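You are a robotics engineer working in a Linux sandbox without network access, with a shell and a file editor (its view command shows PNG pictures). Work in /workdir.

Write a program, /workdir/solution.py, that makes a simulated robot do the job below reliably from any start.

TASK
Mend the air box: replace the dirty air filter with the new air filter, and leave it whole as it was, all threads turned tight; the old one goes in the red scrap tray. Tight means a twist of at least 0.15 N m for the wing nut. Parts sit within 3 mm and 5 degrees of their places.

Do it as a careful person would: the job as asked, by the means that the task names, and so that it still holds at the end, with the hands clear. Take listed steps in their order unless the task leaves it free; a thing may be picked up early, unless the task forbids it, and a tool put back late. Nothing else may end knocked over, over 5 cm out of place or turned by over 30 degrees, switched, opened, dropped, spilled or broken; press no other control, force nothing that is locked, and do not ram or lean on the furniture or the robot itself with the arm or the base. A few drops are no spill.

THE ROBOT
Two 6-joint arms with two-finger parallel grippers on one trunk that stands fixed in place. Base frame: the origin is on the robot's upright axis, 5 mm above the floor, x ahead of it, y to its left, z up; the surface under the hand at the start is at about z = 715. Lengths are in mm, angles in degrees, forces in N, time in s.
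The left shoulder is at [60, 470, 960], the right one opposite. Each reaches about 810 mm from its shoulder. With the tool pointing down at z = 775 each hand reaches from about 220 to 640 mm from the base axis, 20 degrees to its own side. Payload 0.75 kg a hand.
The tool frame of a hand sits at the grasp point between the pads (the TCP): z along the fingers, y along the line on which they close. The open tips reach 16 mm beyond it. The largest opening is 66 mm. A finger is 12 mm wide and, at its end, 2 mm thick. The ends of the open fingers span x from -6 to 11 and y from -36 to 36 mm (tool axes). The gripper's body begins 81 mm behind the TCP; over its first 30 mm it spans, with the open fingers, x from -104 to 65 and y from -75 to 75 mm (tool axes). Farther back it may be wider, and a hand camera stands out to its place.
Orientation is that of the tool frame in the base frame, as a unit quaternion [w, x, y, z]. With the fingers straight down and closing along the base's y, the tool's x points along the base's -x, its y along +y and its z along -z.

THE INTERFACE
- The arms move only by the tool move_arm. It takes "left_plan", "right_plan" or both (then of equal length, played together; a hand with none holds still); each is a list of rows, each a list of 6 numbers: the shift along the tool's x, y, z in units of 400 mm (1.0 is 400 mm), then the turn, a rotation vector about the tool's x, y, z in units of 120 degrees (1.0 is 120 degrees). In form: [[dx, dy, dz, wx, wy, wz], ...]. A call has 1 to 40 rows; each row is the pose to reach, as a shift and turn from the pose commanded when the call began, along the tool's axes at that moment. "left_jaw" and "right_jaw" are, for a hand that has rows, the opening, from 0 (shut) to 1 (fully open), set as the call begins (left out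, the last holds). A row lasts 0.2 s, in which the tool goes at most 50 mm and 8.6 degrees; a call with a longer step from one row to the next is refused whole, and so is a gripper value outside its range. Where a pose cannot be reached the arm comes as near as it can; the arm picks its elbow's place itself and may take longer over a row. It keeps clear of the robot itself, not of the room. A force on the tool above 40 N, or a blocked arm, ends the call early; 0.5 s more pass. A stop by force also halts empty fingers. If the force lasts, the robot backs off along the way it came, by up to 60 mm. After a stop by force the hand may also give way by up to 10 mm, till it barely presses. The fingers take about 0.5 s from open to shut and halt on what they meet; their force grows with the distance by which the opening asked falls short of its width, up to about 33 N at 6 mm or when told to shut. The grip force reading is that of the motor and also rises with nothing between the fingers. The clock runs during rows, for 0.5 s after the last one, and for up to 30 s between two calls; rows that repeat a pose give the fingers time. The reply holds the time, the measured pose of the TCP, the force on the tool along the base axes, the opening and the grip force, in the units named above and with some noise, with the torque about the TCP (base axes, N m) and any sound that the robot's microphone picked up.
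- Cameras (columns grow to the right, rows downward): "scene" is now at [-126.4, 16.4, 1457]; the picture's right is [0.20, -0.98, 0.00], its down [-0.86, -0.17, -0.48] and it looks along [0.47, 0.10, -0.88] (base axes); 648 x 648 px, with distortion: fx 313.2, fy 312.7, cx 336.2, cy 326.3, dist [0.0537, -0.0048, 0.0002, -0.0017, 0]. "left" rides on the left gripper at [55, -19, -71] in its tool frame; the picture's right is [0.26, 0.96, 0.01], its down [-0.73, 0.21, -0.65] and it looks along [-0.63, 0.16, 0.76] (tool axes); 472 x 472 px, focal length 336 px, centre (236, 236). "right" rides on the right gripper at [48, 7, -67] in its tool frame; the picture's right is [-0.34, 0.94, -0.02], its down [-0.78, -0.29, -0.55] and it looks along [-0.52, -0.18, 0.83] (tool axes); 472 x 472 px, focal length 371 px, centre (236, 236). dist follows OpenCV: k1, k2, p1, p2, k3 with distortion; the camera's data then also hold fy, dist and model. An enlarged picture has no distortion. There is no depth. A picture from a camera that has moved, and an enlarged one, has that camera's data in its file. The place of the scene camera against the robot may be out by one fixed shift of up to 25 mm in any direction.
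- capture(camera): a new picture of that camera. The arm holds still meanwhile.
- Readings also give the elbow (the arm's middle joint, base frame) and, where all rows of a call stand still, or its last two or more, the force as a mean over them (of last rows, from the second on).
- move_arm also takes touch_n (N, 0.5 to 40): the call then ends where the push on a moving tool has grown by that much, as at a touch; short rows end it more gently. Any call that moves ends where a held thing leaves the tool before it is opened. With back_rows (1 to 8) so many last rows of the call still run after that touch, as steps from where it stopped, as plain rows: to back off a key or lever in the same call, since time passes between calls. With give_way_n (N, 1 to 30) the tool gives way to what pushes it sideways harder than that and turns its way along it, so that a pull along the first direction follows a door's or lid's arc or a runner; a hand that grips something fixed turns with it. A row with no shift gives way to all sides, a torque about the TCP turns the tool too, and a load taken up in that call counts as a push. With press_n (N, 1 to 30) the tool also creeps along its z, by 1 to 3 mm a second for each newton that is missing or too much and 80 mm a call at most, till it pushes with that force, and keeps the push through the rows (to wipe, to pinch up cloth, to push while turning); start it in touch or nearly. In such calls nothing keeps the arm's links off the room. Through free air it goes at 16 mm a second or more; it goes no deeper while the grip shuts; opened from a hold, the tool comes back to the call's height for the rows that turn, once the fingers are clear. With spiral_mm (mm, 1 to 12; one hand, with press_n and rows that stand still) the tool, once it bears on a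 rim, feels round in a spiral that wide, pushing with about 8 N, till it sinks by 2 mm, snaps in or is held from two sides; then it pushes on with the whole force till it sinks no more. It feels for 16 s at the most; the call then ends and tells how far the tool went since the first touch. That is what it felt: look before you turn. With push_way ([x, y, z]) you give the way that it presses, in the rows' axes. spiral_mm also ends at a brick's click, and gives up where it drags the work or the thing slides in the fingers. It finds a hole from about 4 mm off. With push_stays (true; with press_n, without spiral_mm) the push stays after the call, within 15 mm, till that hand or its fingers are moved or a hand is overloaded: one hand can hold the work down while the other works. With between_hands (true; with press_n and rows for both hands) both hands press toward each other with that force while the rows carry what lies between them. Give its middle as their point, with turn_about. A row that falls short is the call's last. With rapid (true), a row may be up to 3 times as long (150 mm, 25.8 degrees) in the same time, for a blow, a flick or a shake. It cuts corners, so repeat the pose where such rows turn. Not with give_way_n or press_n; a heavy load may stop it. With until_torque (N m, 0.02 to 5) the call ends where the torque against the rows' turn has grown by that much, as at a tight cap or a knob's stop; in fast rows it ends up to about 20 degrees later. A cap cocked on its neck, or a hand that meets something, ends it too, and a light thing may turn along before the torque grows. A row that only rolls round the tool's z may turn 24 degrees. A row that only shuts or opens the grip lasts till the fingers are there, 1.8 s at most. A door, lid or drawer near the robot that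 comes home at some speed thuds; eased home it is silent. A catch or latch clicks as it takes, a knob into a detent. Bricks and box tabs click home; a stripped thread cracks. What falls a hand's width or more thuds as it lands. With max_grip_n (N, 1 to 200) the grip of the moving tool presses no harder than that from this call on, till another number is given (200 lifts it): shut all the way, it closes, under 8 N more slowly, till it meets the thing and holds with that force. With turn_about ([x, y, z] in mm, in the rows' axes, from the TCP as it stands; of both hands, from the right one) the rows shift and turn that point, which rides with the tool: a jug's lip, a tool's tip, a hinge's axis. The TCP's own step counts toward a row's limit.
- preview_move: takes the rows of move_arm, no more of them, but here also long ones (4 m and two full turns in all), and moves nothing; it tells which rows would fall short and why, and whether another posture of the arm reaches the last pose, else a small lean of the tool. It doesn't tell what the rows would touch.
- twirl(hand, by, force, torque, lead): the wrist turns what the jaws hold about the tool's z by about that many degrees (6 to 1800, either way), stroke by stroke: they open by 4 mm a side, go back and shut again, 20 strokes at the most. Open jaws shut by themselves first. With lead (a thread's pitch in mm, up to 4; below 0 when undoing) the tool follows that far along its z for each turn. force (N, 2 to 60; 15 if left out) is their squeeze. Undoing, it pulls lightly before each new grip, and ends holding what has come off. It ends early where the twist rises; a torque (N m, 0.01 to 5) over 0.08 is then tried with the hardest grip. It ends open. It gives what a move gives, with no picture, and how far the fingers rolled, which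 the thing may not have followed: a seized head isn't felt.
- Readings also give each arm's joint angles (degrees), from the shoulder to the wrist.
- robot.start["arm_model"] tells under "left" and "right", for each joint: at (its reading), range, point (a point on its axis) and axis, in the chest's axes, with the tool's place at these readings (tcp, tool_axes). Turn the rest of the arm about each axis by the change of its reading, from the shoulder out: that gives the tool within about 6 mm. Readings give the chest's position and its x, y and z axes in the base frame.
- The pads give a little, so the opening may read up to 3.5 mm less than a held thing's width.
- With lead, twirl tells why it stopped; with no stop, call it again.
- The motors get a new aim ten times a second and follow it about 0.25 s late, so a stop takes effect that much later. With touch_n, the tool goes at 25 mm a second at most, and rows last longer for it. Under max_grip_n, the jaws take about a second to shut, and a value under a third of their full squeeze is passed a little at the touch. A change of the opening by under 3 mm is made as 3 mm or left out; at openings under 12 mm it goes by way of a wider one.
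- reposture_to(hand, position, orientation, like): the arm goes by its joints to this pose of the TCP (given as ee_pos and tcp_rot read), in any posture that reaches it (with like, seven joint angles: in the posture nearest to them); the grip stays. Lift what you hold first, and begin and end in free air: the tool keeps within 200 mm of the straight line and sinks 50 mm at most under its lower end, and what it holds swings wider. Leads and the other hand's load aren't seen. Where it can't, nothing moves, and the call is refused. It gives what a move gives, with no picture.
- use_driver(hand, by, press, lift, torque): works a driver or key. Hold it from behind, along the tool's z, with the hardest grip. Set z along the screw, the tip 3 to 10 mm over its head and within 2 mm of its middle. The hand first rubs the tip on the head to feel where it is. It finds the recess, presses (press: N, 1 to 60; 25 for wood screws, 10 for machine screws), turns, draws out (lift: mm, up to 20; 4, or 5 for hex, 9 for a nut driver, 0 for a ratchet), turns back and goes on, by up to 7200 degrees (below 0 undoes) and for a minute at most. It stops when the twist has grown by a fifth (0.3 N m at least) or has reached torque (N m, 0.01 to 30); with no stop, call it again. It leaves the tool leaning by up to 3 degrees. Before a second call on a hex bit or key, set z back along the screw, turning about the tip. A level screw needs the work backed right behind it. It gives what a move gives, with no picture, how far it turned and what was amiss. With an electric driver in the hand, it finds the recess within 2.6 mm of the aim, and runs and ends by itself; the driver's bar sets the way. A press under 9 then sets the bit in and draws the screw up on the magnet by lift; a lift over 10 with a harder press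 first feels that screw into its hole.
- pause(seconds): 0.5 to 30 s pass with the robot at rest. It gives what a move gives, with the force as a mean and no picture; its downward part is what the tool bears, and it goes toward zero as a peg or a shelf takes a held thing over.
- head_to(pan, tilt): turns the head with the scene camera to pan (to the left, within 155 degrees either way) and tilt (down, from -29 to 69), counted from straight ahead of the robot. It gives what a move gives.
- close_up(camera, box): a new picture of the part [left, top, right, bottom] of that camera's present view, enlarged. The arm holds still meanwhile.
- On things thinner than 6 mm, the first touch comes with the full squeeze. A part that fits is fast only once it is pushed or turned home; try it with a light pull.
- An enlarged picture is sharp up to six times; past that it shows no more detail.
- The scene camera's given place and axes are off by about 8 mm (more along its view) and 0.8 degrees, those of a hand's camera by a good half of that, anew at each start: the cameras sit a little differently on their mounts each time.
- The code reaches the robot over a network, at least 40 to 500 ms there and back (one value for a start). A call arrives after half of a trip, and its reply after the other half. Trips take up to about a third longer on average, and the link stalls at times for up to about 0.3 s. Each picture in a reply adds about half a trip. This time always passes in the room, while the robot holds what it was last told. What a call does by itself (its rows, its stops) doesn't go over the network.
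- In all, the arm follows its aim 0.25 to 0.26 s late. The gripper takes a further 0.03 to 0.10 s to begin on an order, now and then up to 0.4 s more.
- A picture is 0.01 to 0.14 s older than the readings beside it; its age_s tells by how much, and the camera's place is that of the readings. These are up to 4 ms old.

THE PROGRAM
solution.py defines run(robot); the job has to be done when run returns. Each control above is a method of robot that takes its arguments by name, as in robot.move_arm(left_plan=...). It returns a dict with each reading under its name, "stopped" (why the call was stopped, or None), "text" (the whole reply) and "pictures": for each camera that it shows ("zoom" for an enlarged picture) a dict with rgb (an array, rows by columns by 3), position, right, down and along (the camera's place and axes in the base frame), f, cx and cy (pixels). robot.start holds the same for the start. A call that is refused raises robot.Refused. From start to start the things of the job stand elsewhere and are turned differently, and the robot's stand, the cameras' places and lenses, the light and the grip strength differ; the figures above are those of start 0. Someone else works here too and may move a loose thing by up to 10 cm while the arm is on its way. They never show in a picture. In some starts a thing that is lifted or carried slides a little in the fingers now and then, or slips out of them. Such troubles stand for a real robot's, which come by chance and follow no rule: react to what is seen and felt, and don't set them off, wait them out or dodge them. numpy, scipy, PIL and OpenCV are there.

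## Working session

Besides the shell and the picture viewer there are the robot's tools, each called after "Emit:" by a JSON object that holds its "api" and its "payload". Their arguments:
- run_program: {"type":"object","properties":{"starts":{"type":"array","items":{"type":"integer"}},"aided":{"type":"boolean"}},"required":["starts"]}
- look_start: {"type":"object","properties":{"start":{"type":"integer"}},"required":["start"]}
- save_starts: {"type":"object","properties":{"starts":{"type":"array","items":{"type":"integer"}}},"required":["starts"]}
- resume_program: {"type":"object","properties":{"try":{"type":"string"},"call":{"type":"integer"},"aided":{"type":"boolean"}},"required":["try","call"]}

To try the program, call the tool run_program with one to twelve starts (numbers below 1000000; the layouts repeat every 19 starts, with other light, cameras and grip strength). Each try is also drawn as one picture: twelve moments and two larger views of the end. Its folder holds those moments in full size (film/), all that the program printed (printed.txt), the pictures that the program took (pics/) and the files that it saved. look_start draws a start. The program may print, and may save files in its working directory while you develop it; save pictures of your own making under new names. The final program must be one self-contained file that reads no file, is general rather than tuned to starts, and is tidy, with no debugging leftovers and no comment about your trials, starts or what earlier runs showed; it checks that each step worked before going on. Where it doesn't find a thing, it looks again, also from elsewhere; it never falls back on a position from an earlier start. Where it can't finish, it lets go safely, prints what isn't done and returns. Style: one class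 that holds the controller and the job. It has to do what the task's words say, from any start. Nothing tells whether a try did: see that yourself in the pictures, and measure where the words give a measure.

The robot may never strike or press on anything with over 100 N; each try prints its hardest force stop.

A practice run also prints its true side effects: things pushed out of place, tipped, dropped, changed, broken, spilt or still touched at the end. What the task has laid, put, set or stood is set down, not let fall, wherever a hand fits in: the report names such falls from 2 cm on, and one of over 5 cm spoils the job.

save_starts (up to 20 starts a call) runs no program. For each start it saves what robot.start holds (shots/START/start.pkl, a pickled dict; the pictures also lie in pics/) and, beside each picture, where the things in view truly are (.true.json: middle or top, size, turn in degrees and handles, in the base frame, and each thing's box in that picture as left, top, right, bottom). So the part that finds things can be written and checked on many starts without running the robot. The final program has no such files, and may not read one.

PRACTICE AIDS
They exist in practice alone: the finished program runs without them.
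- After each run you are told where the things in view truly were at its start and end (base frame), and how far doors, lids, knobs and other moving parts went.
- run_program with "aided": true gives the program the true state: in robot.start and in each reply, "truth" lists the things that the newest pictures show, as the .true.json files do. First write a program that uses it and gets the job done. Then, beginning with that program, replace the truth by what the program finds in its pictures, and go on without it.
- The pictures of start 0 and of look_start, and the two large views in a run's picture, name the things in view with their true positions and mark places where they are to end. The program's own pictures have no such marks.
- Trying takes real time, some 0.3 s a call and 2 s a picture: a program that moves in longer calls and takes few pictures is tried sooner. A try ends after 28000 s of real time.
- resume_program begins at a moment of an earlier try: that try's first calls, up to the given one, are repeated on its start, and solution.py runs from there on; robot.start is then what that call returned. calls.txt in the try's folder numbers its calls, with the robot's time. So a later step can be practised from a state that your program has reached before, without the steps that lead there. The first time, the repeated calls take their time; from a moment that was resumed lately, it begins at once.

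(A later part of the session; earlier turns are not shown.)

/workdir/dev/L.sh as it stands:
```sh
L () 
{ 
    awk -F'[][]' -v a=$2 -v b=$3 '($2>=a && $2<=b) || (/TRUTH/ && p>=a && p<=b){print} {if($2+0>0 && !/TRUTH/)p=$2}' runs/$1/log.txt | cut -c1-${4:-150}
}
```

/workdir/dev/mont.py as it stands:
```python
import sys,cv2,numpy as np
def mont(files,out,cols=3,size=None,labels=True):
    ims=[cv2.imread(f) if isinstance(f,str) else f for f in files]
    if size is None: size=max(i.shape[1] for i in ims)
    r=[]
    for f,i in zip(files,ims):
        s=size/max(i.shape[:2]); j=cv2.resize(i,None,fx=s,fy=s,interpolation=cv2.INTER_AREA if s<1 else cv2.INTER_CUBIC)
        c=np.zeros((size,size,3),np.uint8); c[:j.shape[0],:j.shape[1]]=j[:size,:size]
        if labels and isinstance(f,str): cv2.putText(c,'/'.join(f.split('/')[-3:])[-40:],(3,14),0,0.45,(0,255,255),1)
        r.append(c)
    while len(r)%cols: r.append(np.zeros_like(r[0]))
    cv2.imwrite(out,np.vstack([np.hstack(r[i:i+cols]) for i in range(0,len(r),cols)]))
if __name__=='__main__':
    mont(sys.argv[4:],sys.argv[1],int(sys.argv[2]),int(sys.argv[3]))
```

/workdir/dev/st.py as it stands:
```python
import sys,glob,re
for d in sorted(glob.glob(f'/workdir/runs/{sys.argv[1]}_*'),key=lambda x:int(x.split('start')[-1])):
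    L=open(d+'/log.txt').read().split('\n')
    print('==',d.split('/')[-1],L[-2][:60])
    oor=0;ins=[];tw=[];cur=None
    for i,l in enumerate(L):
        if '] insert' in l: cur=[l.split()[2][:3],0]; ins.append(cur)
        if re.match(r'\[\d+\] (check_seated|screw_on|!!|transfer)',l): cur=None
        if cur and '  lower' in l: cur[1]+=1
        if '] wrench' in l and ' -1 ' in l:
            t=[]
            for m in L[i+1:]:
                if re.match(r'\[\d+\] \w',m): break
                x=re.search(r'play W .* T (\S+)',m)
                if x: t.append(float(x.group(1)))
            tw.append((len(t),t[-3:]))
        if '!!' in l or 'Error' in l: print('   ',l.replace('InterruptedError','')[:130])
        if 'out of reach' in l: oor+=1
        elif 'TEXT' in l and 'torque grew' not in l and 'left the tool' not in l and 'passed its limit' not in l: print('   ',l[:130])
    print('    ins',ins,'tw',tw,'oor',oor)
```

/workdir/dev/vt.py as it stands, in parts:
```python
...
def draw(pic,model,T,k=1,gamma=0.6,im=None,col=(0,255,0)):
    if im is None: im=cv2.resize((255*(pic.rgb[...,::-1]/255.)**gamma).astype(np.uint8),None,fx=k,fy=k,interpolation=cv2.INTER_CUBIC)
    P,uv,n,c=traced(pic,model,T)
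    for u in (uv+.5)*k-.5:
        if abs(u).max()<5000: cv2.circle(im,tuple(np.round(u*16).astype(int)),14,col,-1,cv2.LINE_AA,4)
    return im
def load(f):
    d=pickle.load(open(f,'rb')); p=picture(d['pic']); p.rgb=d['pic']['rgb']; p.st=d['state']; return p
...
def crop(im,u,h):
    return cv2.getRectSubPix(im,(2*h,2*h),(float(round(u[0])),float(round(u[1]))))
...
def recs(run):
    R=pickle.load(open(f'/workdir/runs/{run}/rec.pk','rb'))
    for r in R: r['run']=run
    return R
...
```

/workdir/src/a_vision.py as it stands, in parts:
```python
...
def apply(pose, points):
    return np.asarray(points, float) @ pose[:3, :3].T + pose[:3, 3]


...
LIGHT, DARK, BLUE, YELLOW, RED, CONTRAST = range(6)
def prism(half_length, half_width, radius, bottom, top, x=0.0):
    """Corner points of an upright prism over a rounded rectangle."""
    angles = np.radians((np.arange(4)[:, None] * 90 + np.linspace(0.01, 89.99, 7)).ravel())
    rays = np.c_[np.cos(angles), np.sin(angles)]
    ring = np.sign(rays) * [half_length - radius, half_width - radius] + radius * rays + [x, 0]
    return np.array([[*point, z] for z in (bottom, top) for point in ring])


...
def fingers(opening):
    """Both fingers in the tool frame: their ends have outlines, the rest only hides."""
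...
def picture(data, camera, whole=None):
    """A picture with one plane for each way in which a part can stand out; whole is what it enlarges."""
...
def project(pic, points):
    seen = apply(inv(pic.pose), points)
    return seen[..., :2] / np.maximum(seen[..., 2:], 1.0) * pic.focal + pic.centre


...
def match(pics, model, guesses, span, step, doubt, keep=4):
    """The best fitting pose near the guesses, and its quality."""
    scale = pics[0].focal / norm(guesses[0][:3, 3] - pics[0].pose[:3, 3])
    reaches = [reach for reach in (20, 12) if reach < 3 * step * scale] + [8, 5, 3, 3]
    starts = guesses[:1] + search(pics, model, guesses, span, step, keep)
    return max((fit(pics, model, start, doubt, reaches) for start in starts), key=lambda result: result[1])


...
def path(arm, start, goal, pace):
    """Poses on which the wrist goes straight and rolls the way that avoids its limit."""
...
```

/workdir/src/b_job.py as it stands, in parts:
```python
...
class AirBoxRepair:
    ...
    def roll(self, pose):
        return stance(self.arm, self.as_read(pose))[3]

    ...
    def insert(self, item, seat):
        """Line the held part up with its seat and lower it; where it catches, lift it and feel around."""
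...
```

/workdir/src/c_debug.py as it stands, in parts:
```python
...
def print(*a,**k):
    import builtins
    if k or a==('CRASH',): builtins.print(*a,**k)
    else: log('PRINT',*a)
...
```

Emit:
{"api": "resume_program", "payload": {"try": "018_start7", "call": 433, "aided": true}}

```text
start 7: the program ran to its end; ended at 1388 s after 680 calls; force stops 0; side effects: none; picture: runs/025_start7/film.png
truly, at the start (base frame, mm): black air box middle [461.0, 10.0, 761.0], turned -176.0 degrees; new air filter middle [437.0, -312.0, 744.0], turned -14.0 degrees; grey air box cover middle [461.0, 10.0, 789.0], turned -176.0 degrees; wing nut middle [525.0, 15.0, 804.0], turned -176.0 degrees; wing nut middle [398.0, 6.0, 804.0], turned -176.0 degrees; scrap top [671.0, 255.0, 720.0], turned -103.0 degrees; red scrap tray middle [671.0, 255.0, 733.0], turned -103.0 degrees
truly, at the end (base frame, mm): black air box middle [400.0, -75.0, 761.0], turned -176.0 degrees; new air filter middle [401.0, -75.0, 758.0], turned 3.0 degrees; grey air box cover middle [400.0, -75.0, 789.0], turned -176.0 degrees; wing nut middle [464.0, -71.0, 810.0], turned 154.0 degrees; wing nut middle [336.0, -79.0, 810.0], turned 138.0 degrees; dirty air filter middle [677.0, 267.0, 748.0], turned -179.0 degrees; scrap top [671.0, 255.0, 720.0], turned -103.0 degrees; blue tray middle [241.0, -560.0, 730.0], turned -129.0 degrees
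```

```bash
cd /workdir && R=runs/025_start7; cut -c1-130 $R/log.txt | grep -E "  observe|lower|!!|insert|  find|Error|END"; grep -E "watch_|step_back" $R/log.txt | awk '{print substr($3,1,1) $4 $6}' | tr '\n' ' ' | sed 's/0\.//g'; grep step_back $R/log.txt | head -12 | cut -c1-120
```

```text
[33] insert new filter right t 662.4
[38]   observe True [-4.3 -3.8 90.7 -1.1 1.5] true [-3.2 -2.8 92 -1 1] link [-4.1 -3.4 -0.9]
[41]   observe True [-0.8 -1.1 90 -0.5 0.3] true [-1 0.1 91 1 1] link [-3.7 -4 -1.3]
[60]   observe True [0.4 0.2 9.3 0.6 0.1] true [0.1 1 11 1 1] link [-3.3 -3.7 -1.4]
[63]   lower 1.4 xy [1 1.2] [-1.7, -2.5, 3.2]
[66]   observe False [0.8 1.7 1.1 0.2 1.7] true [1.1 1.9 3 0 1] link [-3.3 -3.7 -1.4]
[128]   find box [1.1 1.1 0.3 -0.7 1.5] true [1 -0.1 1 -1 0]
[149] insert cover right t 801.1
[154]   observe True [-2.5 -1.7 64.6 -0.7 0.7] true [-1.1 -1.9 65.6 -1 0] link [-3 -1.5 -0.1]
[168]   observe True [-0.2 0 16.7 -0.5 0.3] true [1 -0.1 17.6 0 0] link [-2.8 -1.8 0.1]
[172]   lower -0.5 xy [-0.4 0.1] [-0.4, -0.8, 4.6]
[175]   observe True [0.8 10.4 -2.3 0.6 0.3] true [1 -0.1 0.6 0 0] link [-2.1 8.8 -1.9]
[181]   observe True [-1.4 -10.4 19 -0.3 0.2] true [-0.7 -10 20.6 -1 0] link [-2.9 -2.2 -0.3]
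[187]   observe True [0.1 0.9 16.9 -0.2 0.1] true [1.1 0.9 17.6 0 0] link [-2.6 -2 0]
[190]   observe True [0.8 -0.2 17.1 0.2 0.1] true [2 -0.1 17.6 0 0] link [-2.4 -2.1 0]
[193]   observe True [-0.1 0.6 16.9 0 0] true [1.1 0.9 17.6 0 0] link [-2.8 -2 -0.2]
[197]   lower -0.4 xy [0 0.3] [1.6, 2.7, 3.3]
[200]   observe True [1.5 10.6 -2.1 0.2 0.1] true [1 -0.1 0.6 0 0] link [-2 8.6 -2.1]
[205]   observe True [-1.2 -9.9 18.3 0.1 0.2] true [0.3 -10 19.6 0 0] link [-2.8 -1.5 -0.5]
[213]   observe True [0.4 -0.5 17.3 0.2 0.1] true [1 -0.1 18.6 0 0] link [-2.7 -1.9 -0.2]
[215]   observe True [0.3 -0.4 17.3 -0.2 0.1] true [1 -0.1 18.6 0 0] link [-2.7 -1.8 -0.2]
[219]   lower -0.6 xy [-0.1 -0.6] [-2.4, -2.6, 4.3]
[222]   observe True [3.6 -0.9 -7 0.5 0.3] true [1 -0.1 0.6 0 0] link [1.5 -2 -6.5]
[230]   observe True [-3.1 0.8 21.5 -0.2 0.3] true [-0.9 1.1 23.6 -1 1] link [-3 -2.2 -1.7]
[234]   observe True [2.4 0 18.8 -0.3 0.1] true [4 -0.3 19.6 0 0] link [-2.5 -2.1 -0.5]
[237]   observe True [1.8 -0.4 17.2 -0.2 0.1] true [3 -0.2 18.6 0 0] link [-2.6 -2.1 -0.3]
[239]   lower 14.2 xy [0.7 0.6] [0.0, -1.2, 10.2]
[242]   observe True [6.1 0.3 8.1 -0.1 0.3] true [3.1 0.8 15.6 0 0] link [1.1 -1.8 -6.4]
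[253]   observe True [-4 0.7 22.1 1.3 0.1] true [-1.9 1.1 24.6 0 0] link [-3.5 -2.1 -1.4]
[256]   observe True [1.4 1.3 18 -1.2 0.1] true [2.1 1.9 19.6 -1 0] link [-2.6 -1.6 -0.4]
[260]   observe True [1.2 1.5 17.5 0.3 0] true [2.1 1.9 18.6 0 0] link [-2.8 -1.7 -0.1]
[264]   lower -0.5 xy [-1.5 -0.9] [-5.5, -8.5, 4.8]
[267]   observe True [3.2 -0.2 -7 0.7 0.4] true [0.1 1 0.6 0 0] link [1.4 -2.1 -6.6]
[272]   observe True [-5.4 2.4 22.7 -0.5 0.1] true [-3.9 2.3 24.6 -1 0] link [-3.3 -2.1 -1.4]
[276]   observe True [0.8 1.8 18.4 -0.4 0.3] true [2.1 1.9 19.6 0 0] link [-2.3 -1.7 -0.5]
[280]   observe True [-1.2 1.5 17 0.1 0.3] true [0.1 1 17.6 0 1] link [-2.8 -1.8 -0.3]
[284]   lower -0.4 xy [-0.5 -0.7] [-1.8, -3.2, 4.3]
[287]   observe True [0 11.4 -2.2 0.3 0] true [0.1 1 0.6 0 0] link [-2.4 8.8 -2.3]
[291]   observe True [-2.9 -9.9 19.3 -0.2 0.3] true [-1.7 -9.9 20.6 0 0] link [-2.9 -1.5 -0.7]
[294]   observe True [-1.6 -0.1 17.3 -0.1 0.2] true [0 0 18.6 0 0] link [-2.9 -1.8 -0.5]
[298]   lower -0.6 xy [0.6 -0.5] [2.7, 4.5, 5.4]
[301]   observe True [0 9.6 -2.8 0.3 0.2] true [0 0 0.6 0 0] link [-2.2 8.2 -2.4]
[305]   observe True [-2.3 -10.4 19 -0.2 0.1] true [-0.8 -11 20.6 0 0] link [-3 -1.6 -0.4]
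[310]   observe True [-1.4 -1.8 17 -0.2 0.2] true [-0.1 -2 17.6 0 0] link [-2.8 -2 -0.1]
[312]   observe True [-1.4 -1.8 17.1 -0.2 0.2] true [-0.1 -2 17.6 0 0] link [-2.8 -2 -0.1]
[314]   observe True [-1.4 -1.8 17.1 -0.1 0.2] true [-0.1 -2 17.6 0 0] link [-2.7 -2 0]
[318]   lower -0.0 xy [0.5 0.4] [1.5, 3.1, 5.6]
[321]   observe True [3.7 -0.9 -6.8 0.3 0.3] true [0.9 -1.1 0.6 0 0] link [1.6 -2 -6.5]
[327]   observe True [-4 -1 22.5 0.2 0.2] true [-2.1 -0.9 24.6 0 0] link [-3.2 -2.2 -1.2]
[332]   observe True [1.6 -0.8 18.4 -0.4 0.1] true [2.9 -1.2 19.6 0 0] link [-2.6 -2.1 -0.2]
[342]   observe True [0.7 -1.8 17 -0.1 0.1] true [1.9 -1.1 17.6 0 0] link [-2.5 -2.1 0.2]
[344]   lower 14.5 xy [1.1 1.1] [2.8, 2.9, 12.1]
[347]   observe True [5.8 -0.3 8.2 -0.1 0.4] true [3 -0.2 15.6 0 1] link [1.2 -2 -6.4]
[353]   observe True [-1.3 -0.7 21.9 0.2 0.2] true [0 0 24.6 0 0] link [-3.5 -2.3 -1.2]
[361]   observe True [3.7 0.2 17.7 -0.4 0] true [5 -0.3 18.6 -1 0] link [-2.7 -2.2 -0.3]
[367]   observe True [2.9 0.6 17.6 -0.1 0.1] true [4.1 0.7 18.6 0 0] link [-2.8 -2 -0.1]
[373]   observe True [3.4 0.1 17.4 -0.2 0.5] true [5 -0.3 18.6 0 1] link [-3 -2.2 -0.1]
[375]   lower 14.4 xy [1.4 2.3] [-10.2, -12.1, 6.0]
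[378]   observe True [4.8 2.6 14.5 0.1 0.8] true [6.2 2.6 15.6 0 1] link [-2.7 -2.1 0]
[383]   observe True [3 2.1 16.9 0.1 0.1] true [4.1 1.7 17.6 0 0] link [-2.9 -2 -0.1]
[385]   lower 14.4 xy [1.2 1.6] [1.2, 0.8, 11.1]
[388]   observe True [8 3.6 8.2 0.1 0.5] true [5.3 3.6 15.6 0 1] link [1.3 -2 -6.5]
[398]   observe True [-3.1 2.9 22.9 1.1 0.1] true [-1.8 3.1 25.6 0 0] link [-2.9 -2.4 -1.3]
[405]   observe True [5.7 3.4 12.1 -1 0.1] true [3.3 3.8 19.6 -1 0] link [1.3 -2.1 -6.6]
[408]   observe True [0.2 2.8 15.4 0.5 0.1] true [-1.8 3.1 23.6 0 0] link [0.5 -2.3 -7.7]
[411]   observe True [-2.5 3.6 23.5 -0.4 0.1] true [-0.7 4.1 25.6 -1 0] link [-3.4 -2.1 -1.8]
[414]   lower 13.0 xy [0.2 2] [-2.8, 0.2, 6.6]
[417]   observe True [6.3 4.9 8 -0.2 0.5] true [3.3 4.8 15.6 0 1] link [1.2 -2 -6.8]
[422]   observe True [-1.6 2.9 15.3 0.3 0.1] true [-3.8 3.3 23.6 0 0] link [0.4 -2 -7.7]
[425]   observe True [-1.2 2.9 16.4 0 0.3] true [-2.8 3.2 24.6 -1 0] link [0.3 -1.9 -7.8]
[428]   lower 7.1 xy [0.9 0.4] [2.9, 3.8, 9.1]
[431]   observe True [-0.4 3.1 6.7 -0.1 0.3] true [-1.8 3.1 15.6 -1 0] link [0.4 -2.4 -8.3]
[436]   observe True [-5.7 2 22.8 -0.3 0.2] true [-3.9 2.3 25.6 -1 0] link [-2.8 -2.5 -2.2]
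[442]   observe True [-2.8 1.9 18.7 -0.1 0.2] true [-1.9 2.1 19.6 0 0] link [-2.7 -2.2 -1]
[444]   lower 13.8 xy [0.7 1.2] [3.5, 6.2, 13.6]
[447]   observe True [2 3 8.1 -0.3 0.3] true [-0.8 3.1 15.6 0 0] link [1.1 -2.2 -6.9]
[455]   observe True [-7.8 0 21.3 0.4 0.2] true [-6 0.4 23.6 0 0] link [-3 -2.3 -2.3]
[459]   observe True [-2.8 0.2 18.6 -0.4 0.2] true [-2 0.1 19.6 -1 0] link [-2.9 -2.2 -1.3]
[463]   lower 0.1 xy [0.7 0.6] [1.0, 2.0, 2.3]
[466]   observe True [2.1 0.1 -6 0.2 0] true [-1 0.1 1.6 0 0] link [1.5 -2.4 -7.2]
[483]   find box [-1.4 -0.9 1.9 0 0.7] true [0 0 0.6 0 0]
[506] insert first wing nut right t 1190.3
[511]   observe True [-1.1 -0.7 28.3 -29.9 0.5] true [-0.9 -0.4 28.1 -30 1] link [0.3 -1 0.2]
[520]   observe True [-0.2 0.4 7.2 -29.9 0.1] true [0.2 0.5 7.1 -30 1] link [0.4 -0.7 0.2]
[522]   lower 0.6 xy [-0.4 -0.4] [-12.5, -13.4, 2.0]
[525]   observe True [0.2 0.3 0.6 -29.2 0.5] true [0.1 -0.5 0.1 -30 0] link [0.4 -0.4 0.1]
[542]   find box [-0.2 0.5 0.7 -29.5 0.3] true [0.1 -0.5 0.1 -30 0]
[566] insert second wing nut right t 1264.8
[572]   observe True [0.4 -5 26.4 -44.7 0.5] true [0.7 -1.6 28.1 -45 4] link [0.5 -5.8 1.3]
[575]   observe True [0.2 -0.4 26.1 -44.9 0.4] true [0.1 3.5 27.1 -46 4] link [0.4 -6.6 1.5]
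[582]   observe True [0.1 -0.2 8 -45.2 0.2] true [0.1 3.5 9.1 -46 5] link [0.8 -6.8 1.6]
[584]   lower 3.9 xy [0.6 1.6] [0.9, 3.7, 12.0]
[587]   observe True [0.7 2.7 3.6 -46.6 0.3] true [1.3 6.4 5.1 -48 5] link [0.9 -5.8 1.4]
[596]   observe True [0.2 0.4 8.5 -45 0.2] true [0.1 3.5 10.1 -46 5] link [1 -5.7 1.3]
[598]   lower 3.3 xy [0.6 -0.3] [0.4, -2.0, 11.4]
[601]   observe True [0.4 -0.1 3.8 -45.5 0.7] true [0 2.5 5.1 -46 5] link [0.7 -5.3 1.3]
[612]   observe True [-0.7 0.9 8.2 -45.1 0.2] true [-0.9 3.5 9.1 -46 4] link [0.8 -5.5 1.3]
[616]   observe True [0.6 -0.8 7.9 -45.1 0.1] true [1 2.4 9.1 -46 4] link [0.9 -6.2 1.4]
[618]   lower 4.2 xy [1.5 0.9] [3.5, 6.0, 15.1]
[621]   observe True [1.6 2.4 4.9 -45.3 1.1] true [1.2 4.4 5.1 -46 4] link [0.4 -4.2 1]
[625]   observe True [1.8 0.3 8.6 -45 0.2] true [2 2.3 9.1 -46 3] link [0.6 -4.4 1.1]
[627]   lower 5.1 xy [0.9 0.9] [-3.4, -6.1, 13.2]
[630]   observe True [3 2.3 5.7 -44.8 2.5] true [3.1 3.3 5.1 -46 3] link [-0.2 -2.5 0.6]
[638]   observe True [0.3 1 8 -45 0.2] true [-0.1 1.5 8.1 -46 1] link [-0.1 -2.8 0.7]
[640]   lower 5.6 xy [0.6 0.5] [-4.0, -4.9, 12.1]
[643]   observe True [1.4 1.7 5.7 -45.4 0.7] true [1 2.4 5.1 -46 0] link [-0.3 -2.4 0.6]
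[647]   observe True [-0.2 1.8 7.5 -44.9 0.1] true [0 2.5 7.1 -46 1] link [0.2 -2 0.5]
[649]   lower 4.5 xy [0.7 -0.3] [-4.4, -7.9, 8.0]
[652]   observe True [0 1.2 4.9 -45.1 0.7] true [-0.1 1.5 4.1 -46 0] link [-0.3 -2 0.5]
[658]   observe True [-1.9 0.4 7 -45.1 0.1] true [-2.1 0.6 6.1 -46 1] link [-0.7 -1.8 0.5]
[660]   lower 1.0 xy [0.7 0] [-4.2, -7.6, 4.2]
[663]   observe True [-0.1 0.2 0.8 -45.4 0.6] true [-0.1 0.5 0.1 -46 0] link [0 -1.4 0.4]
[680]   find box [-0.4 0.2 0.7 -46.3 0.1] true [-0.1 0.5 0.1 -46 0]
[680] END real 2036 cpu 162
ss82 ss73 sl73 sl83 sr65 sr63 ws68 ws94 wl86 wl92 ws66 ws85 wl86 wl90 ws65 ws47 wl90 wl58 ws68 ws42 wl90 wl43 ss77 ss71 sl61 sl63 sr68 sr64 ss75 ss74 sl81 sl75 sr69 sr71 ws66 ws73 wl75 wl93 ws80 ws70 wl70 wl94 ws63 ws55 wl86 wl87 ws67 ws71 wl74 wl91 ws80 ws68 wl72 wl94 ws79 ws69 wl70 wl97 ws79 ws66 wl72 wl95 ws70 ws53 wl87 wl88 ws69 ws70 wl76 wl91 ws80 ws62 wl73 wl95 ws77 ws68 wl70 wl95 ws68 ws62 wl88 wl90 ws78 ws70 wl71 wl68 ws79 ws69 wl73 wl93 ws79 ws67 wl74 wl94 ws78 ws70 wl75 wl95 ws76 ws61 wl70 wl68 ws81 ws70 wl71 wl89 ws79 ws62 wl70 wl95 ws74 ws55 wl88 wl88 ws77 ws72 wl72 wl68 ws79 ws69 wl71 wl94 ws77 ws65 wl70 wl93 ws71 ws53 wl88 wl87 ws68 ws65 wl74 wl94 ws78 ws74 wl71 wl92 ws74 ws54 wl87 wl87 ws64 ws65 wl75 wl91 ws73 ws68 wl74 wl96 ws73 ws68 wl74 wl97 ws77 ws73 wl74 wl97 ws69 ws67 wl88 wl86 ws76 ws70 wl72 wl69 ws73 ws67 wl73 wl96 ws75 ws68 wl73 wl95 ws75 ws70 wl69 wl94 ws73 ws69 wl72 wl68 ws74 ws70 wl72 wl95 ws73 ws67 wl70 wl95 ws73 ws72 wl70 wl94 ws71 ws68 wl73 wl94 ws77 ws62 wl71 wl95 ws78 ws71 wl73 wl98 ws74 ws71 wl71 wl66 ws76 ws77 wl72 wl94 ws76 ws66 wl71 wl69 ws74 ws71 wl70 wl60 ws78 ws80 wl74 wl94 ws72 ws74 wl73 wl68 ws73 ws71 wl72 wl63 ws74 ws67 wl75 wl63 ws73 ws73 wl71 wl61 ws72 ws68 wl72 wl92 ws77 ws72 wl75 wl95 ws71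 ws62 wl71 wl65 ws71 ws71 wl71 wl88 ws75 ws61 wl88 wl83 ss94 ss68 sl78 sl82 sr96 sr96 ss94 ss87 sl84 sl87 sr91 sr83 ws67 ws33 wl92 wl79 ws68 ws00 wl87 wl88 ws68 ws00 wl83 wl87 ss94 ss86 sl84 sl86 sr87 sr81 ss90 ss81 sl83 sl85 sr88 sr83 ws87 ws00 wl85 wl79 ws88 ws00 wl84 wl58 ws87 ws00 wl83 wl63 ws86 ws00 wl83 wl62 ws84 ws00 wl83 wl67 ws83 ws00 wl81 wl64 ws85 ws00 wl83 wl63 ws87 ws00 wl84 wl68 ws87 ws00 wl80 wl69 ws84 ws00 wl82 wl62 ws85 ws00 wl80 wl73 ws85 ws00 wl83 wl77 ws86 ws00 wl81 wl69 ws85 ws00 wl83 wl81 ws86 ws00 wl82 wl77 ws84 ws00 wl83 wl75 ws84 ws00 wl81 wl82 ss87 ss81 sl84 sl82 sr83 sr81 [11]   #0 step_back_ s q 0.82 [404.2 -74.3 705.6 4 1] chg [4.5 -4.3 -9.1 -0.8 -0.7 0.3] 
[12]   #1 step_back_ s q 0.73 [390.1 -71.2 725.8 3.8 1.3] chg [-7.7 2 11.1 0.1 1.3 -0.2] 
[13]   #2 step_back_ l q 0.73 [432.8 -80.9 736.2 4.1 3.9] chg [35.1 -8.5 21.5 -1.4 -3.7 0.3] 
[14]   #3 step_back_ l q 0.83 [397.4 -71.6 714.5 4.3 0.9] chg [-0.3 0.8 -0.2 0.8 -0.3 0.5] 
[15]   #4 step_back_ r q 0.65 [388.9 -87 700.7 4.5 3] chg [-8.8 -14.6 -14 -1.8 2.4 0.8] 
[16]   #5 step_back_ r q 0.63 [399 -65.6 710.3 3.1 2.2] chg [1.3 6.8 -4.3 2.1 -0.4 -0.7] 
[75]   #26 step_back_ s q 0.77 [404.1 -74.3 705.7 4 1] chg [6.4 -1.9 -8.9 -0.8 -0.6 0.2] 
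[76]   #27 step_back_ s q 0.71 [390.8 -71.3 724.8 3.8 1.1] chg [-7.1 1.9 10.2 0.2 1.1 -0.2] 
[77]   #28 step_back_ l q 0.61 [434.3 -85.7 726.5 3.9 5.2] chg [36.6 -13.3 11.8 4.3 -3 0.2] 
[78]   #29 step_back_ l q 0.63 [396.7 -65.6 718.5 4.5 0.8] chg [-1 6.8 3.8 0.6 -0.5 0.8] 
[79]   #30 step_back_ r q 0.68 [395 -62.3 720.9 4.1 1.9] chg [-2.7 10.1 6.2 1.6 1 0.3] 
[80]   #31 step_back_ r q 0.64 [398.4 -71 712.6 3.3 0.3] chg [0.7 1.4 -2.1 -0.2 -0.3 -0.5] 
```

```bash
cd /workdir && . dev/L.sh; L 025_start7 173 175 110; L 025_start7 222 222 110; L 025_start7 567 572 110; L 025_start7 81 128 100 | head -30
```

```text
[173]   #62 sight_hold_cover r q 0.84 [4.3 0 59.5 -0.1 179.3] chg [-0.1 0.1 -0.2 -0.1 -0.1 -0.1] 
[173]   sight_hold True [4.9 -0.6 -0.5] tilt [-0.5 -0.5]
[174]   #63 watch_cover s q 0.63 [404.3 -71.9 714.7 3.8 0] chg [6.6 0.5 0 0 0 0] 
[174]   #64 watch_cover s q 0.55 [397.8 -72.9 754.3 5 0.3] chg [-6 -0.8 0 0 0 0.9] 
[175]   #65 watch_cover l q 0.86 [398.4 -87.5 714.7 3.6 0] chg [0.6 -15 0 0 0 -0.2] 
[175]   #66 watch_cover l q 0.87 [397.4 -72.9 754.3 4.2 0.3] chg [-0.5 14.8 0 0 0 0.4] 
[175]   observe True [0.8 10.4 -2.3 0.6 0.3] true [1 -0.1 0.6 0 0] link [-2.1 8.8 -1.9]
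[222]   #103 watch_cover l q 0.88 [398.5 -87.5 714.7 3.6 0] chg [0.7 -15.1 0 0 0 -0.2] 
[222]   #104 watch_cover l q 0.90 [397.4 -73.7 753.9 3.9 0.3] chg [-0.5 14.4 0 0 0 0.4] 
[222]   observe True [3.6 -0.9 -7 0.5 0.3] true [1 -0.1 0.6 0 0] link [1.5 -2 -6.5]
[569]   #342 sight_hold_secondnu r q 0.61 [1.9 -1.5 19.5 10.7 179.1] chg [-3.5 -1.5 1.8 -0.2 0.8 10.7] 
[569]   #343 sight_hold_secondnu r q 0.79 [1.4 -1 20.2 16.3 174.8] chg [3.8 0 5.9 -4.2 18.4 26.2] 
[569]   sight_hold True [2.8 -0.2 1.8] tilt [2.4 -4.6]
[569]   #344 sight_airbox r q 0.54 [401.8 -72.9 715.9 4.4 1.7] chg [2.7 -0.2 1.8 -1.4 -1 0.7] 
[571]   #345 watch_secondnu s q 0.87 [399.2 -72.4 714.1 3.9 0] chg [0.1 0.3 0 0 0 0.2] 
[571]   #346 watch_secondnu s q 0.00 [335.6 -75.9 825.2 -40.9 0.5] chg [0 0 0 0 0 0] 
[572]   #347 watch_secondnu l q 0.85 [399.2 -72.8 714.1 3.2 0] chg [0 -0.1 0 0 0 -0.5] 
[572]   #348 watch_secondnu l q 0.79 [336.4 -84.5 825.2 -41.7 0.5] chg [0.9 -9 0 0 0 -0.1] 
[572]   observe True [0.4 -5 26.4 -44.7 0.5] true [0.7 -1.6 28.1 -45 4] link [0.5 -5.8 1.3]
[83]   #32 seek_newfilte slr q 0.63 [398.7 -71.2 729 3 1.5] chg [0.3 -0.5 -0.8 0.3 1 -0.9] 
[89]   #33 seek_newfilte slr q 0.36 [402.5 -53.1 716 2.7 3.7] chg [-1.3 18.1 1.3 3.7 0 -1.3] 
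[92]   #34 seek_newfilte slr q 0.25 [406.2 -151 744 -4.2 96.8] chg [0.2 1.5 5.8 -6.5 3.1 4] 
[95]   #35 seek_newfilte slr q 0.39 [405.4 -71.4 712.7 3.1 25.1] chg [-2.3 -27.6 -25.4 -64.9 2.8 10]
[98]   #36 seek_newfilte slr q 0.32 [429.1 -71 712.2 -2 25] chg [-8.9 -21.3 -25.9 -65.1 1 -4] 
[104]   #37 seek_newfilte slr q 0.61 [399.4 -72.6 729.3 2.7 1.1] chg [1.5 -1.4 -1.3 0.1 -1.1 -1.3] 
[107]   #38 seek_newfilte slr q 0.60 [399.3 -72.7 729.4 2.7 1] chg [0.6 16.2 -11.2 25 0.4 -1] 
[110]   #39 seek_newfilte slr q 0.61 [399.2 -72.8 729.4 2.8 1] chg [8.1 -7.2 -11.2 -25.1 -2.5 -1.4] 
[113]   #40 seek_newfilte slr q 0.42 [398.5 -72.5 734.3 3.9 3.1] chg [-2.7 -31 -16.7 -61.4 -0.3 9.3]
[119]   #41 seek_newfilte slr q 0.28 [715.6 237.3 725.4 -66.2 61.5] chg [56.5 13.8 -12.8 -44.1 33.6 
[122]   #42 seek_newfilte slr q 0.25 [678.3 232.6 739 -10.7 92.6] chg [-5 -4.1 0.8 1.1 -5.7 9.5] 
[125]   #43 seek_newfilte slr q 0.25 [677.2 233 740.2 -9.4 93.6] chg [30.9 21.3 2.1 6.5 -1.5 -97.1] 
[128]   #44 seek_newfilte slr q 0.21 [761.7 203.6 737.5 81.5 94] chg [7.1 5.5 -0.7 3.1 -4.7 5.4] 
[128]   find box [1.1 1.1 0.3 -0.7 1.5] true [1 -0.1 1 -1 0]
[128] persist cover box right t 720.2
[128] transfer cover box right t 720.2
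```

```bash
cd /workdir/runs/025_start7 && python3 ../../dev/mont.py /tmp/m.png 3 540 063_*.jpg 065_*.jpg 066_*.jpg 342_*.jpg 343_*.jpg 348_*.jpg; ls 032_*
```

```text
032_seek_newfilte.jpg
```

View /tmp/m.png

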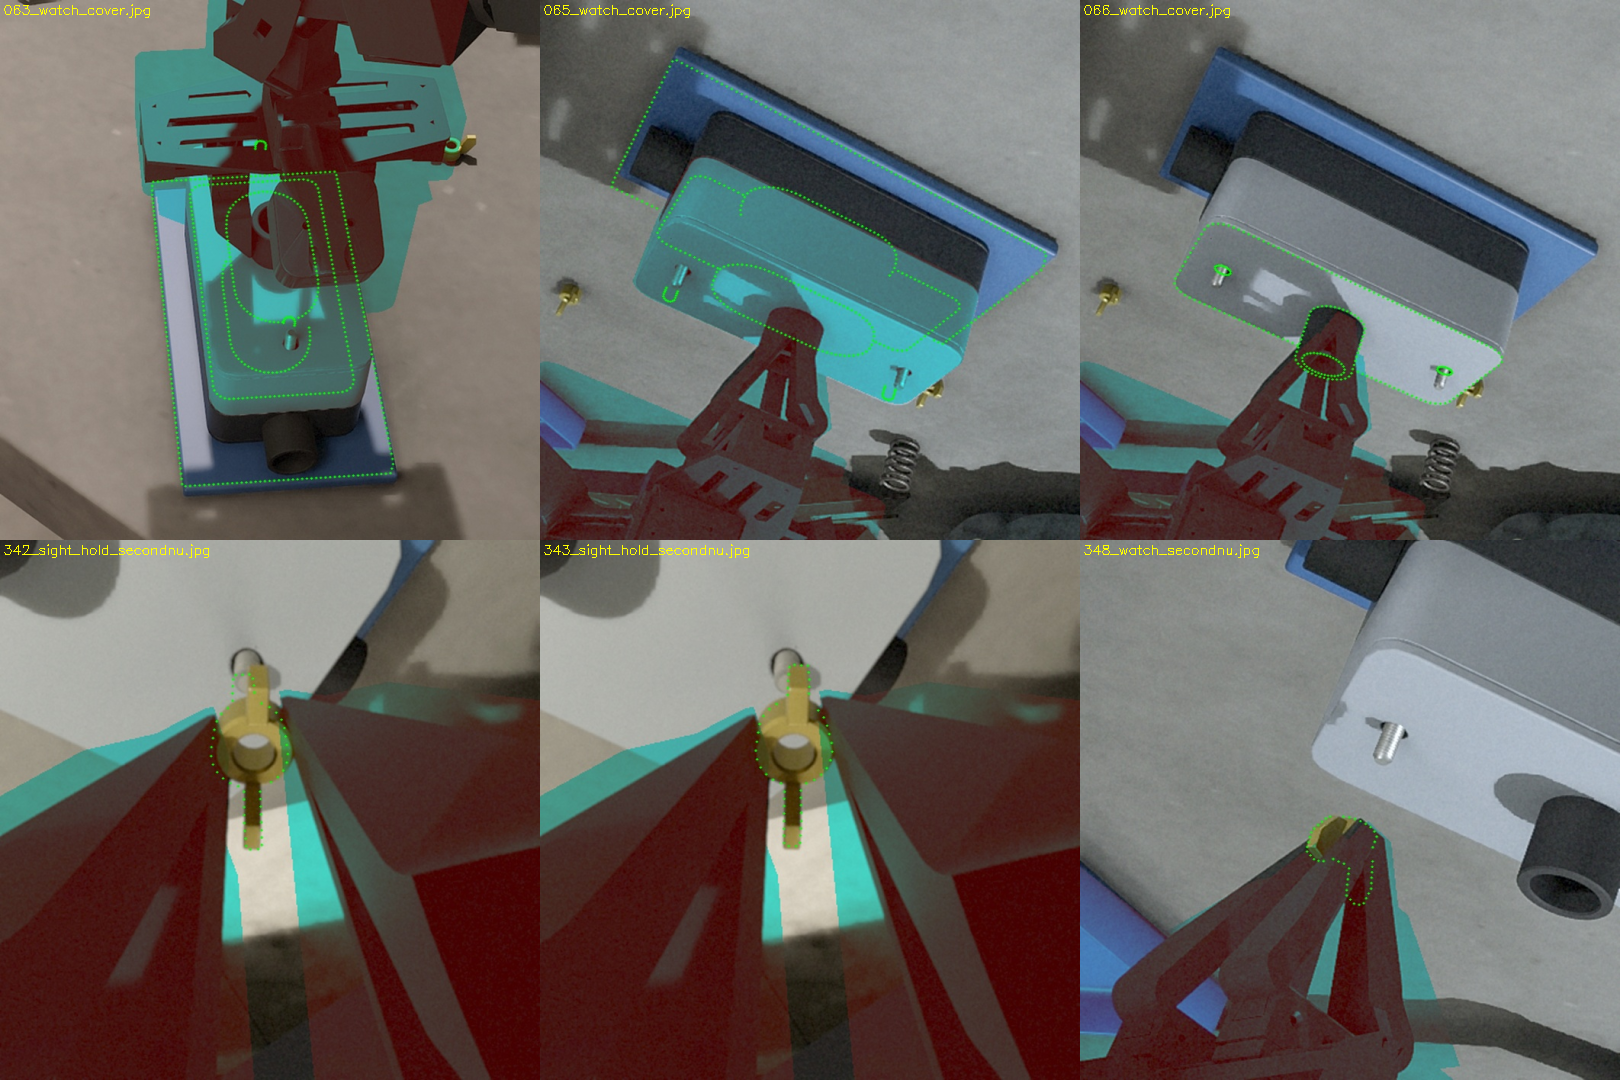

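```bash
cd /workdir && cat dev/vt.py; ls runs/025_start7/pics | head -8; ls runs/025_start7/pics | wc -l; python3 dev/st.py 018 | grep ins; sed -n '/def sight_stud/,/^    def [a-z_]*(/p' src_018/b_job.py
```

```text
import sys,pickle,json,glob,time; sys.path[:0]=['/workdir/dev','/workdir/src']
from a_vision import *
from mont import mont
np.set_printoptions(precision=2,suppress=True,linewidth=200)
def draw(pic,model,T,k=1,gamma=0.6,im=None,col=(0,255,0)):
    if im is None: im=cv2.resize((255*(pic.rgb[...,::-1]/255.)**gamma).astype(np.uint8),None,fx=k,fy=k,interpolation=cv2.INTER_CUBIC)
    P,uv,n,c=traced(pic,model,T)
    for u in (uv+.5)*k-.5:
        if abs(u).max()<5000: cv2.circle(im,tuple(np.round(u*16).astype(int)),14,col,-1,cv2.LINE_AA,4)
    return im
def load(f):
    d=pickle.load(open(f,'rb')); p=picture(d['pic']); p.rgb=d['pic']['rgb']; p.st=d['state']; return p
def truth(st,name):
    return [shift(*t['centre'][:2],t['foot_top_z'][0])@turn(z=t['yaw']) for t in (st['truth'] if isinstance(st,dict) else st) if t['name']==name]
def v6(T): return np.r_[T[:3,3],turn_of(T)]
def crop(im,u,h):
    return cv2.getRectSubPix(im,(2*h,2*h),(float(round(u[0])),float(round(u[1]))))
def fmask(p,h='left'):
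    w=p.st[h+'_opening']/2
    for sg in (1,-1):
        P=[[x,sg*(w+y),z] for z,xs,ys in ((17,(-1,11),(-.5,3)),(-40,(-20,24),(-.5,30))) for x in xs for y in ys]+[[-30,sg*(w+y),-62] for y in (-.5,60)]
        cv2.fillConvexPoly(p.clear,cv2.convexHull(project(p,apply(p.st['tool'],P)).astype(np.int32)),0)
def shot(s):
    st=pickle.load(open(f'/workdir/shots/{s}/start.pkl','rb')); d=dict(st['pictures']['scene']); j=json.load(open(f'/workdir/shots/{s}/pics/000_scene.json'))
    K=np.array([[d['f'],0,d['cx']],[0,j.get('fy',d['f']),d['cy']],[0,0,1]]); K2=K.copy(); K2[1,1]=d['f']
    d['rgb']=cv2.undistort(d['rgb'],K,np.array(j.get('dist',[0.]*5)),None,K2); p=picture(d,'scene'); p.rgb=d['rgb']; p.st=st
    t=json.load(open(f'/workdir/shots/{s}/pics/000_scene.true.json')); p.tr=t if isinstance(t,list) else t.get('things',t)
    return p
def recs(run):
    R=pickle.load(open(f'/workdir/runs/{run}/rec.pk','rb'))
    for r in R: r['run']=run
    return R
def recpic(r):
    cs=[int(l.split()[0]) for l in open(f"/workdir/runs/{r['run']}/calls.txt") if 'capture' in l or 'close_up' in l]
    fs=sorted([x for x in glob.glob(f"/workdir/runs/{r['run']}/pics/*.png") if '/000_' not in x],key=lambda x:int(x.split('/')[-1].split('_')[0]))
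    f=fs[r['idx']] if 'idx' in r else fs[cs.index(r['call'])]
    rgb=cv2.imread(f)[...,::-1].copy()
    p=picture(dict(rgb=rgb,right=[1,0,0],down=[0,1,0],along=[0,0,1],position=[0,0,0],f=r['f'],cx=0,cy=0),'x'); p.rgb=rgb
    p.pose=r['cam']; p.centre=r['c']; p.clear=np.float32(np.unpackbits(r['clear'])[:p.clear.size].reshape(p.clear.shape)); return p
1004_right.json
1004_right.png
1005_zoom.json
1005_zoom.png
1006_zoom.json
1006_zoom.png
1014_zoom.json
1014_zoom.png
620
    ins [['new', 1], ['cov', 7]] tw [] oor 0
    ins [['new', 2], ['cov', 2], ['fir', 2], ['sec', 1]] tw [(18, [0.36, 0.39, 0.7]), (21, [0.42, 0.46, 0.52])] oor 0
    ins [['new', 7], ['cov', 1], ['fir', 1], ['sec', 3]] tw [(14, [0.48, 0.46, 0.5]), (9, [0.45, 0.46, 0.49])] oor 0
    ins [['new', 1], ['cov', 0], ['cov', 1], ['fir', 1], ['sec', 8]] tw [(13, [0.48, 0.47, 0.46]), (13, [0.45, 0.48, 0.51])] oor 1
    ins [['new', 1], ['cov', 1], ['fir', 2]] tw [] oor 41
    ins [['new', 18], ['new', 4], ['cov', 1], ['fir', 2], ['sec', 1]] tw [(11, [0.44, 0.49, 0.52]), (10, [0.46, 0.48, 0.56])] oor 0
    ins [['new', 1], ['cov', 1], ['fir', 1], ['sec', 2]] tw [(12, [0.46, 0.43, 0.5]), (10, [0.44, 0.5, 0.55])] oor 0
    ins [['new', 1], ['cov', 1], ['fir', 4], ['sec', 2]] tw [(13, [0.45, 0.4, 0.54]), (15, [0.4, 0.46, 0.56])] oor 0
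    def sight_stud(self, nut):
        """Where the stud's own outline puts the held nut's seat; the cover has play on the studs."""
        pic = self.hand_picture()
        self.sight_hold(pic)
        hide(pic, nut.model, self.tool() @ self.hold)
        if not self.sight(self.box, pic=pic):
            self.box.where = None
            raise InterruptedError("the air box is not where it was")
        seat = self.box.pose @ nut.seat
        seen, quality = fit(pic, placed(STUD, shift(z=-THREAD)), seat, [1, 1, 0.01, 0.01, 0.01, 0.01], (5, 3, 3))
        return shift(*(seen - seat)[:3, 3] * (quality > GOOD_FIT))

    def misalignment(self, item):
```

```bash
cd /workdir && cat >> dev/vt.py <<'EOF'
_FS={}
def rpics(r,mask=True):
    if r['run'] not in _FS: _FS[r['run']]=sorted([x for x in glob.glob(f"/workdir/runs/{r['run']}/pics/*.png") if '/000_' not in x],key=lambda x:int(x.split('/')[-1].split('_')[0]))
    out=[]
    for d in r['pics']:
        rgb=cv2.imread(_FS[r['run']][d['idx']])[...,::-1].copy()
        p=picture(dict(rgb=rgb,right=[1,0,0],down=[0,1,0],along=[0,0,1],position=[0,0,0],f=d['f'],cx=0,cy=0),'x'); p.rgb=rgb
        p.pose=d['cam']; p.centre=d['c']
        if mask: p.clear=np.float32(np.unpackbits(d['clear'])[:p.clear.size].reshape(p.clear.shape))
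        out.append(p)
    return out
EOF
cat > /tmp/t.py <<'EOF'
import sys; sys.path.insert(0,'/workdir/dev')
from vt import *
ims=[]
for run,ns in (('024_start7',(66,104,136)),('025_start7',(348,))):
    R=recs(run); print([(r['n']) for r in R if 'nu' in r['tag'] and ('observe' in r['tag'] or len(r['model'])==3 and 'watch' in r['tag'])])
    if run[2]=='5': ns=[r['n'] for r in R if 'watch_first' in r['tag'] and len(r['model'])==3][2:4]+[354,356]
    for n in ns:
        r=R[n]
        for p in rpics(r,False)[:2]:
            F=fingers(r['opening']); T,q=match([p],F,[r['tool']],8,1.5,[4,4,.01,.01,.01,2])
            k=3 if len(p.rgb)>500 else 4
            im=draw(p,F,T,k); ims.append(crop(im,(project(p,apply(T,[4,0,5]))+.5)*k,200)); print(n,q,(T-r['tool'])[:3,3])
ims+=[0*ims[0]]*(-len(ims)%4)
cv2.imwrite('/tmp/m.png',np.vstack([np.hstack(ims[i:i+4]) for i in range(0,len(ims),4)]))
EOF
python3 /tmp/t.py
```

```text
[66, 74, 78, 83, 96, 100, 104, 108, 112, 118, 128, 132, 136, 141]
66 0.8666667 [-0.3   0.23  0.  ]
66 0.68705755 [-0.25  2.1  -0.  ]
104 0.0 [0. 0. 0.]
104 0.68292683 [-0.12  4.44 -0.  ]
136 0.8333333 [1.36 1.94 0.  ]
136 0.8181818 [ 2.05  2.71 -0.  ]
[315, 317, 319, 321, 324, 326, 346, 348, 350, 352, 354, 356, 359, 361, 363, 365, 368, 370, 372, 374, 376, 378, 381, 383, 385, 387, 390, 392, 394, 396, 399, 401, 403, 405, 408, 410, 412, 414, 417, 419]
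319 0.79310346 [-3.28  0.02  0.  ]
321 0.8177971 [-3.45  0.94 -0.  ]
354 0.47102493 [-5.07  0.07 -0.  ]
356 0.86114025 [-2.33  0.11 -0.  ]/workdir/src/a_vision.py:303: RuntimeWarning: invalid value encountered in divide
  scores = np.divide(*np.sum([merits(pic, model, guess, shifts, step) for pic in pics], axis=0))
```

View /tmp/m.png

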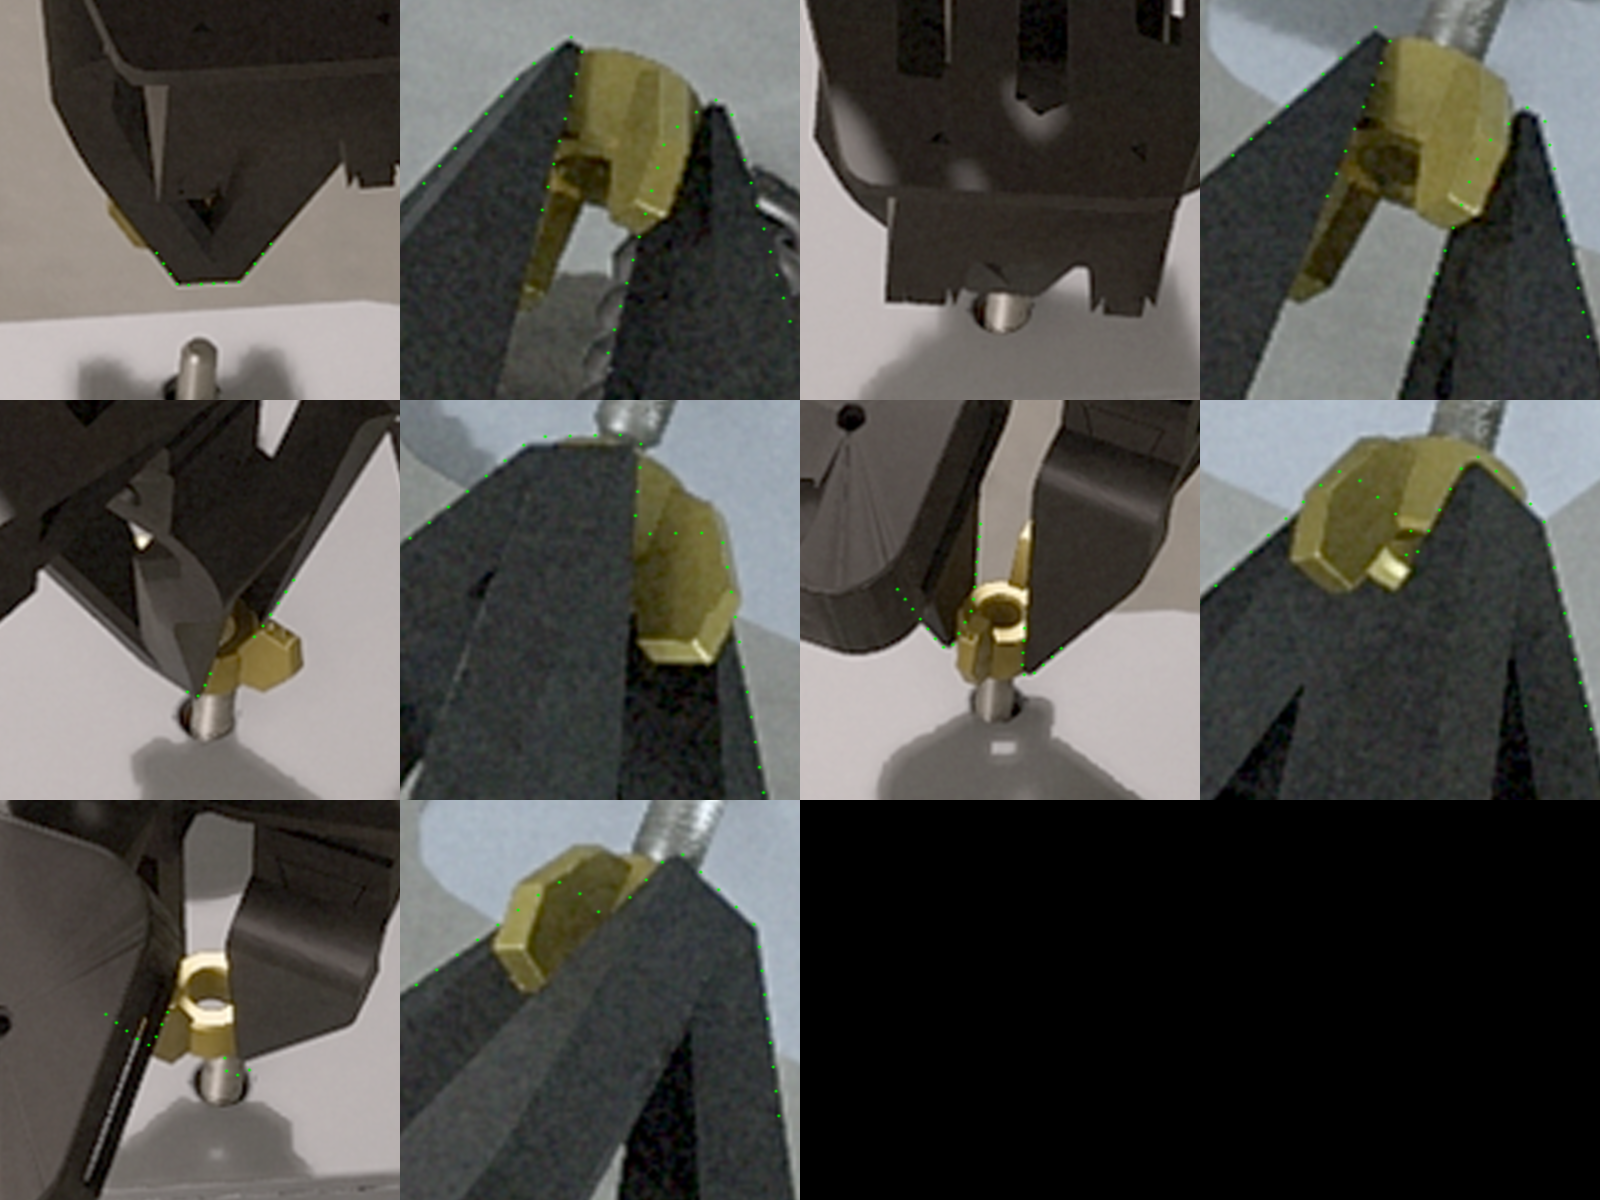

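```bash
cd /workdir && cat > /tmp/t.py <<'EOF'
import sys; sys.path.insert(0,'/workdir/dev')
from vt import *
ims=[]
PALM=[(prism(30, 78, 5, -115, -75), DARK, 0), (prism(34,34,34,-260,-80),DARK,0),(prism(24, 24, 10, -100, -55, 52)+[0,7,0], DARK, 0),(prism(12,12,1,-120,-90,-92),DARK,0)]
for run,ns in (('024_start7',(5,46,104)),('025_start7',(63,319,354))):
    R=recs(run)
    for n in ns:
        r=R[n]; p=rpics(r,False)[0]; print(n,r['tool'][:3,0])
        if 'nu' in r['tag'] and run[2]=='5': pass
        im=None
        for part in PALM: im=draw(p,[part],r['tool'],im=im)
        ims.append(cv2.resize(im,(540,540)))
cv2.imwrite('/tmp/m.png',np.vstack([np.hstack(ims[i:i+3]) for i in range(0,len(ims),3)]))
EOF
python3 /tmp/t.py; python3 - <<'EOF'
import pickle,numpy as np
from scipy.spatial.transform import Rotation as R
for k in (0,1,2,3,4,5,6,7,26,8,9):
    s=pickle.load(open(f'/workdir/shots/{k}/start.pkl','rb'))
    print(k,[np.round(R.from_quat(np.roll(s[h+'_tcp_rot'],-1)).inv().apply(np.subtract(s['pictures'][h]['position'],s[h+'_ee_pos']))).tolist() for h in ('left','right')])
EOF
```

```text
5 [1.   0.06 0.  ]
46 [-1.   -0.07 -0.01]
104 [-0.08 -1.    0.  ]
63 [1.   0.08 0.01]
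319 [ 0.9  -0.44 -0.  ]
354 [ 0.9  -0.42  0.08]
0 [[55.0, -20.0, -70.0], [49.0, 7.0, -67.0]]
1 [[51.0, -13.0, -64.0], [51.0, 15.0, -68.0]]
2 [[55.0, -12.0, -66.0], [52.0, 14.0, -67.0]]
3 [[47.0, -15.0, -65.0], [55.0, 8.0, -67.0]]
4 [[54.0, -18.0, -67.0], [47.0, 8.0, -66.0]]
5 [[51.0, -7.0, -67.0], [55.0, 13.0, -71.0]]
6 [[53.0, -19.0, -67.0], [55.0, 18.0, -70.0]]
7 [[54.0, -13.0, -68.0], [47.0, 8.0, -65.0]]
26 [[55.0, -15.0, -68.0], [47.0, 12.0, -69.0]]
8 [[51.0, -12.0, -67.0], [51.0, 10.0, -67.0]]
9 [[47.0, -16.0, -69.0], [52.0, 18.0, -67.0]]
```

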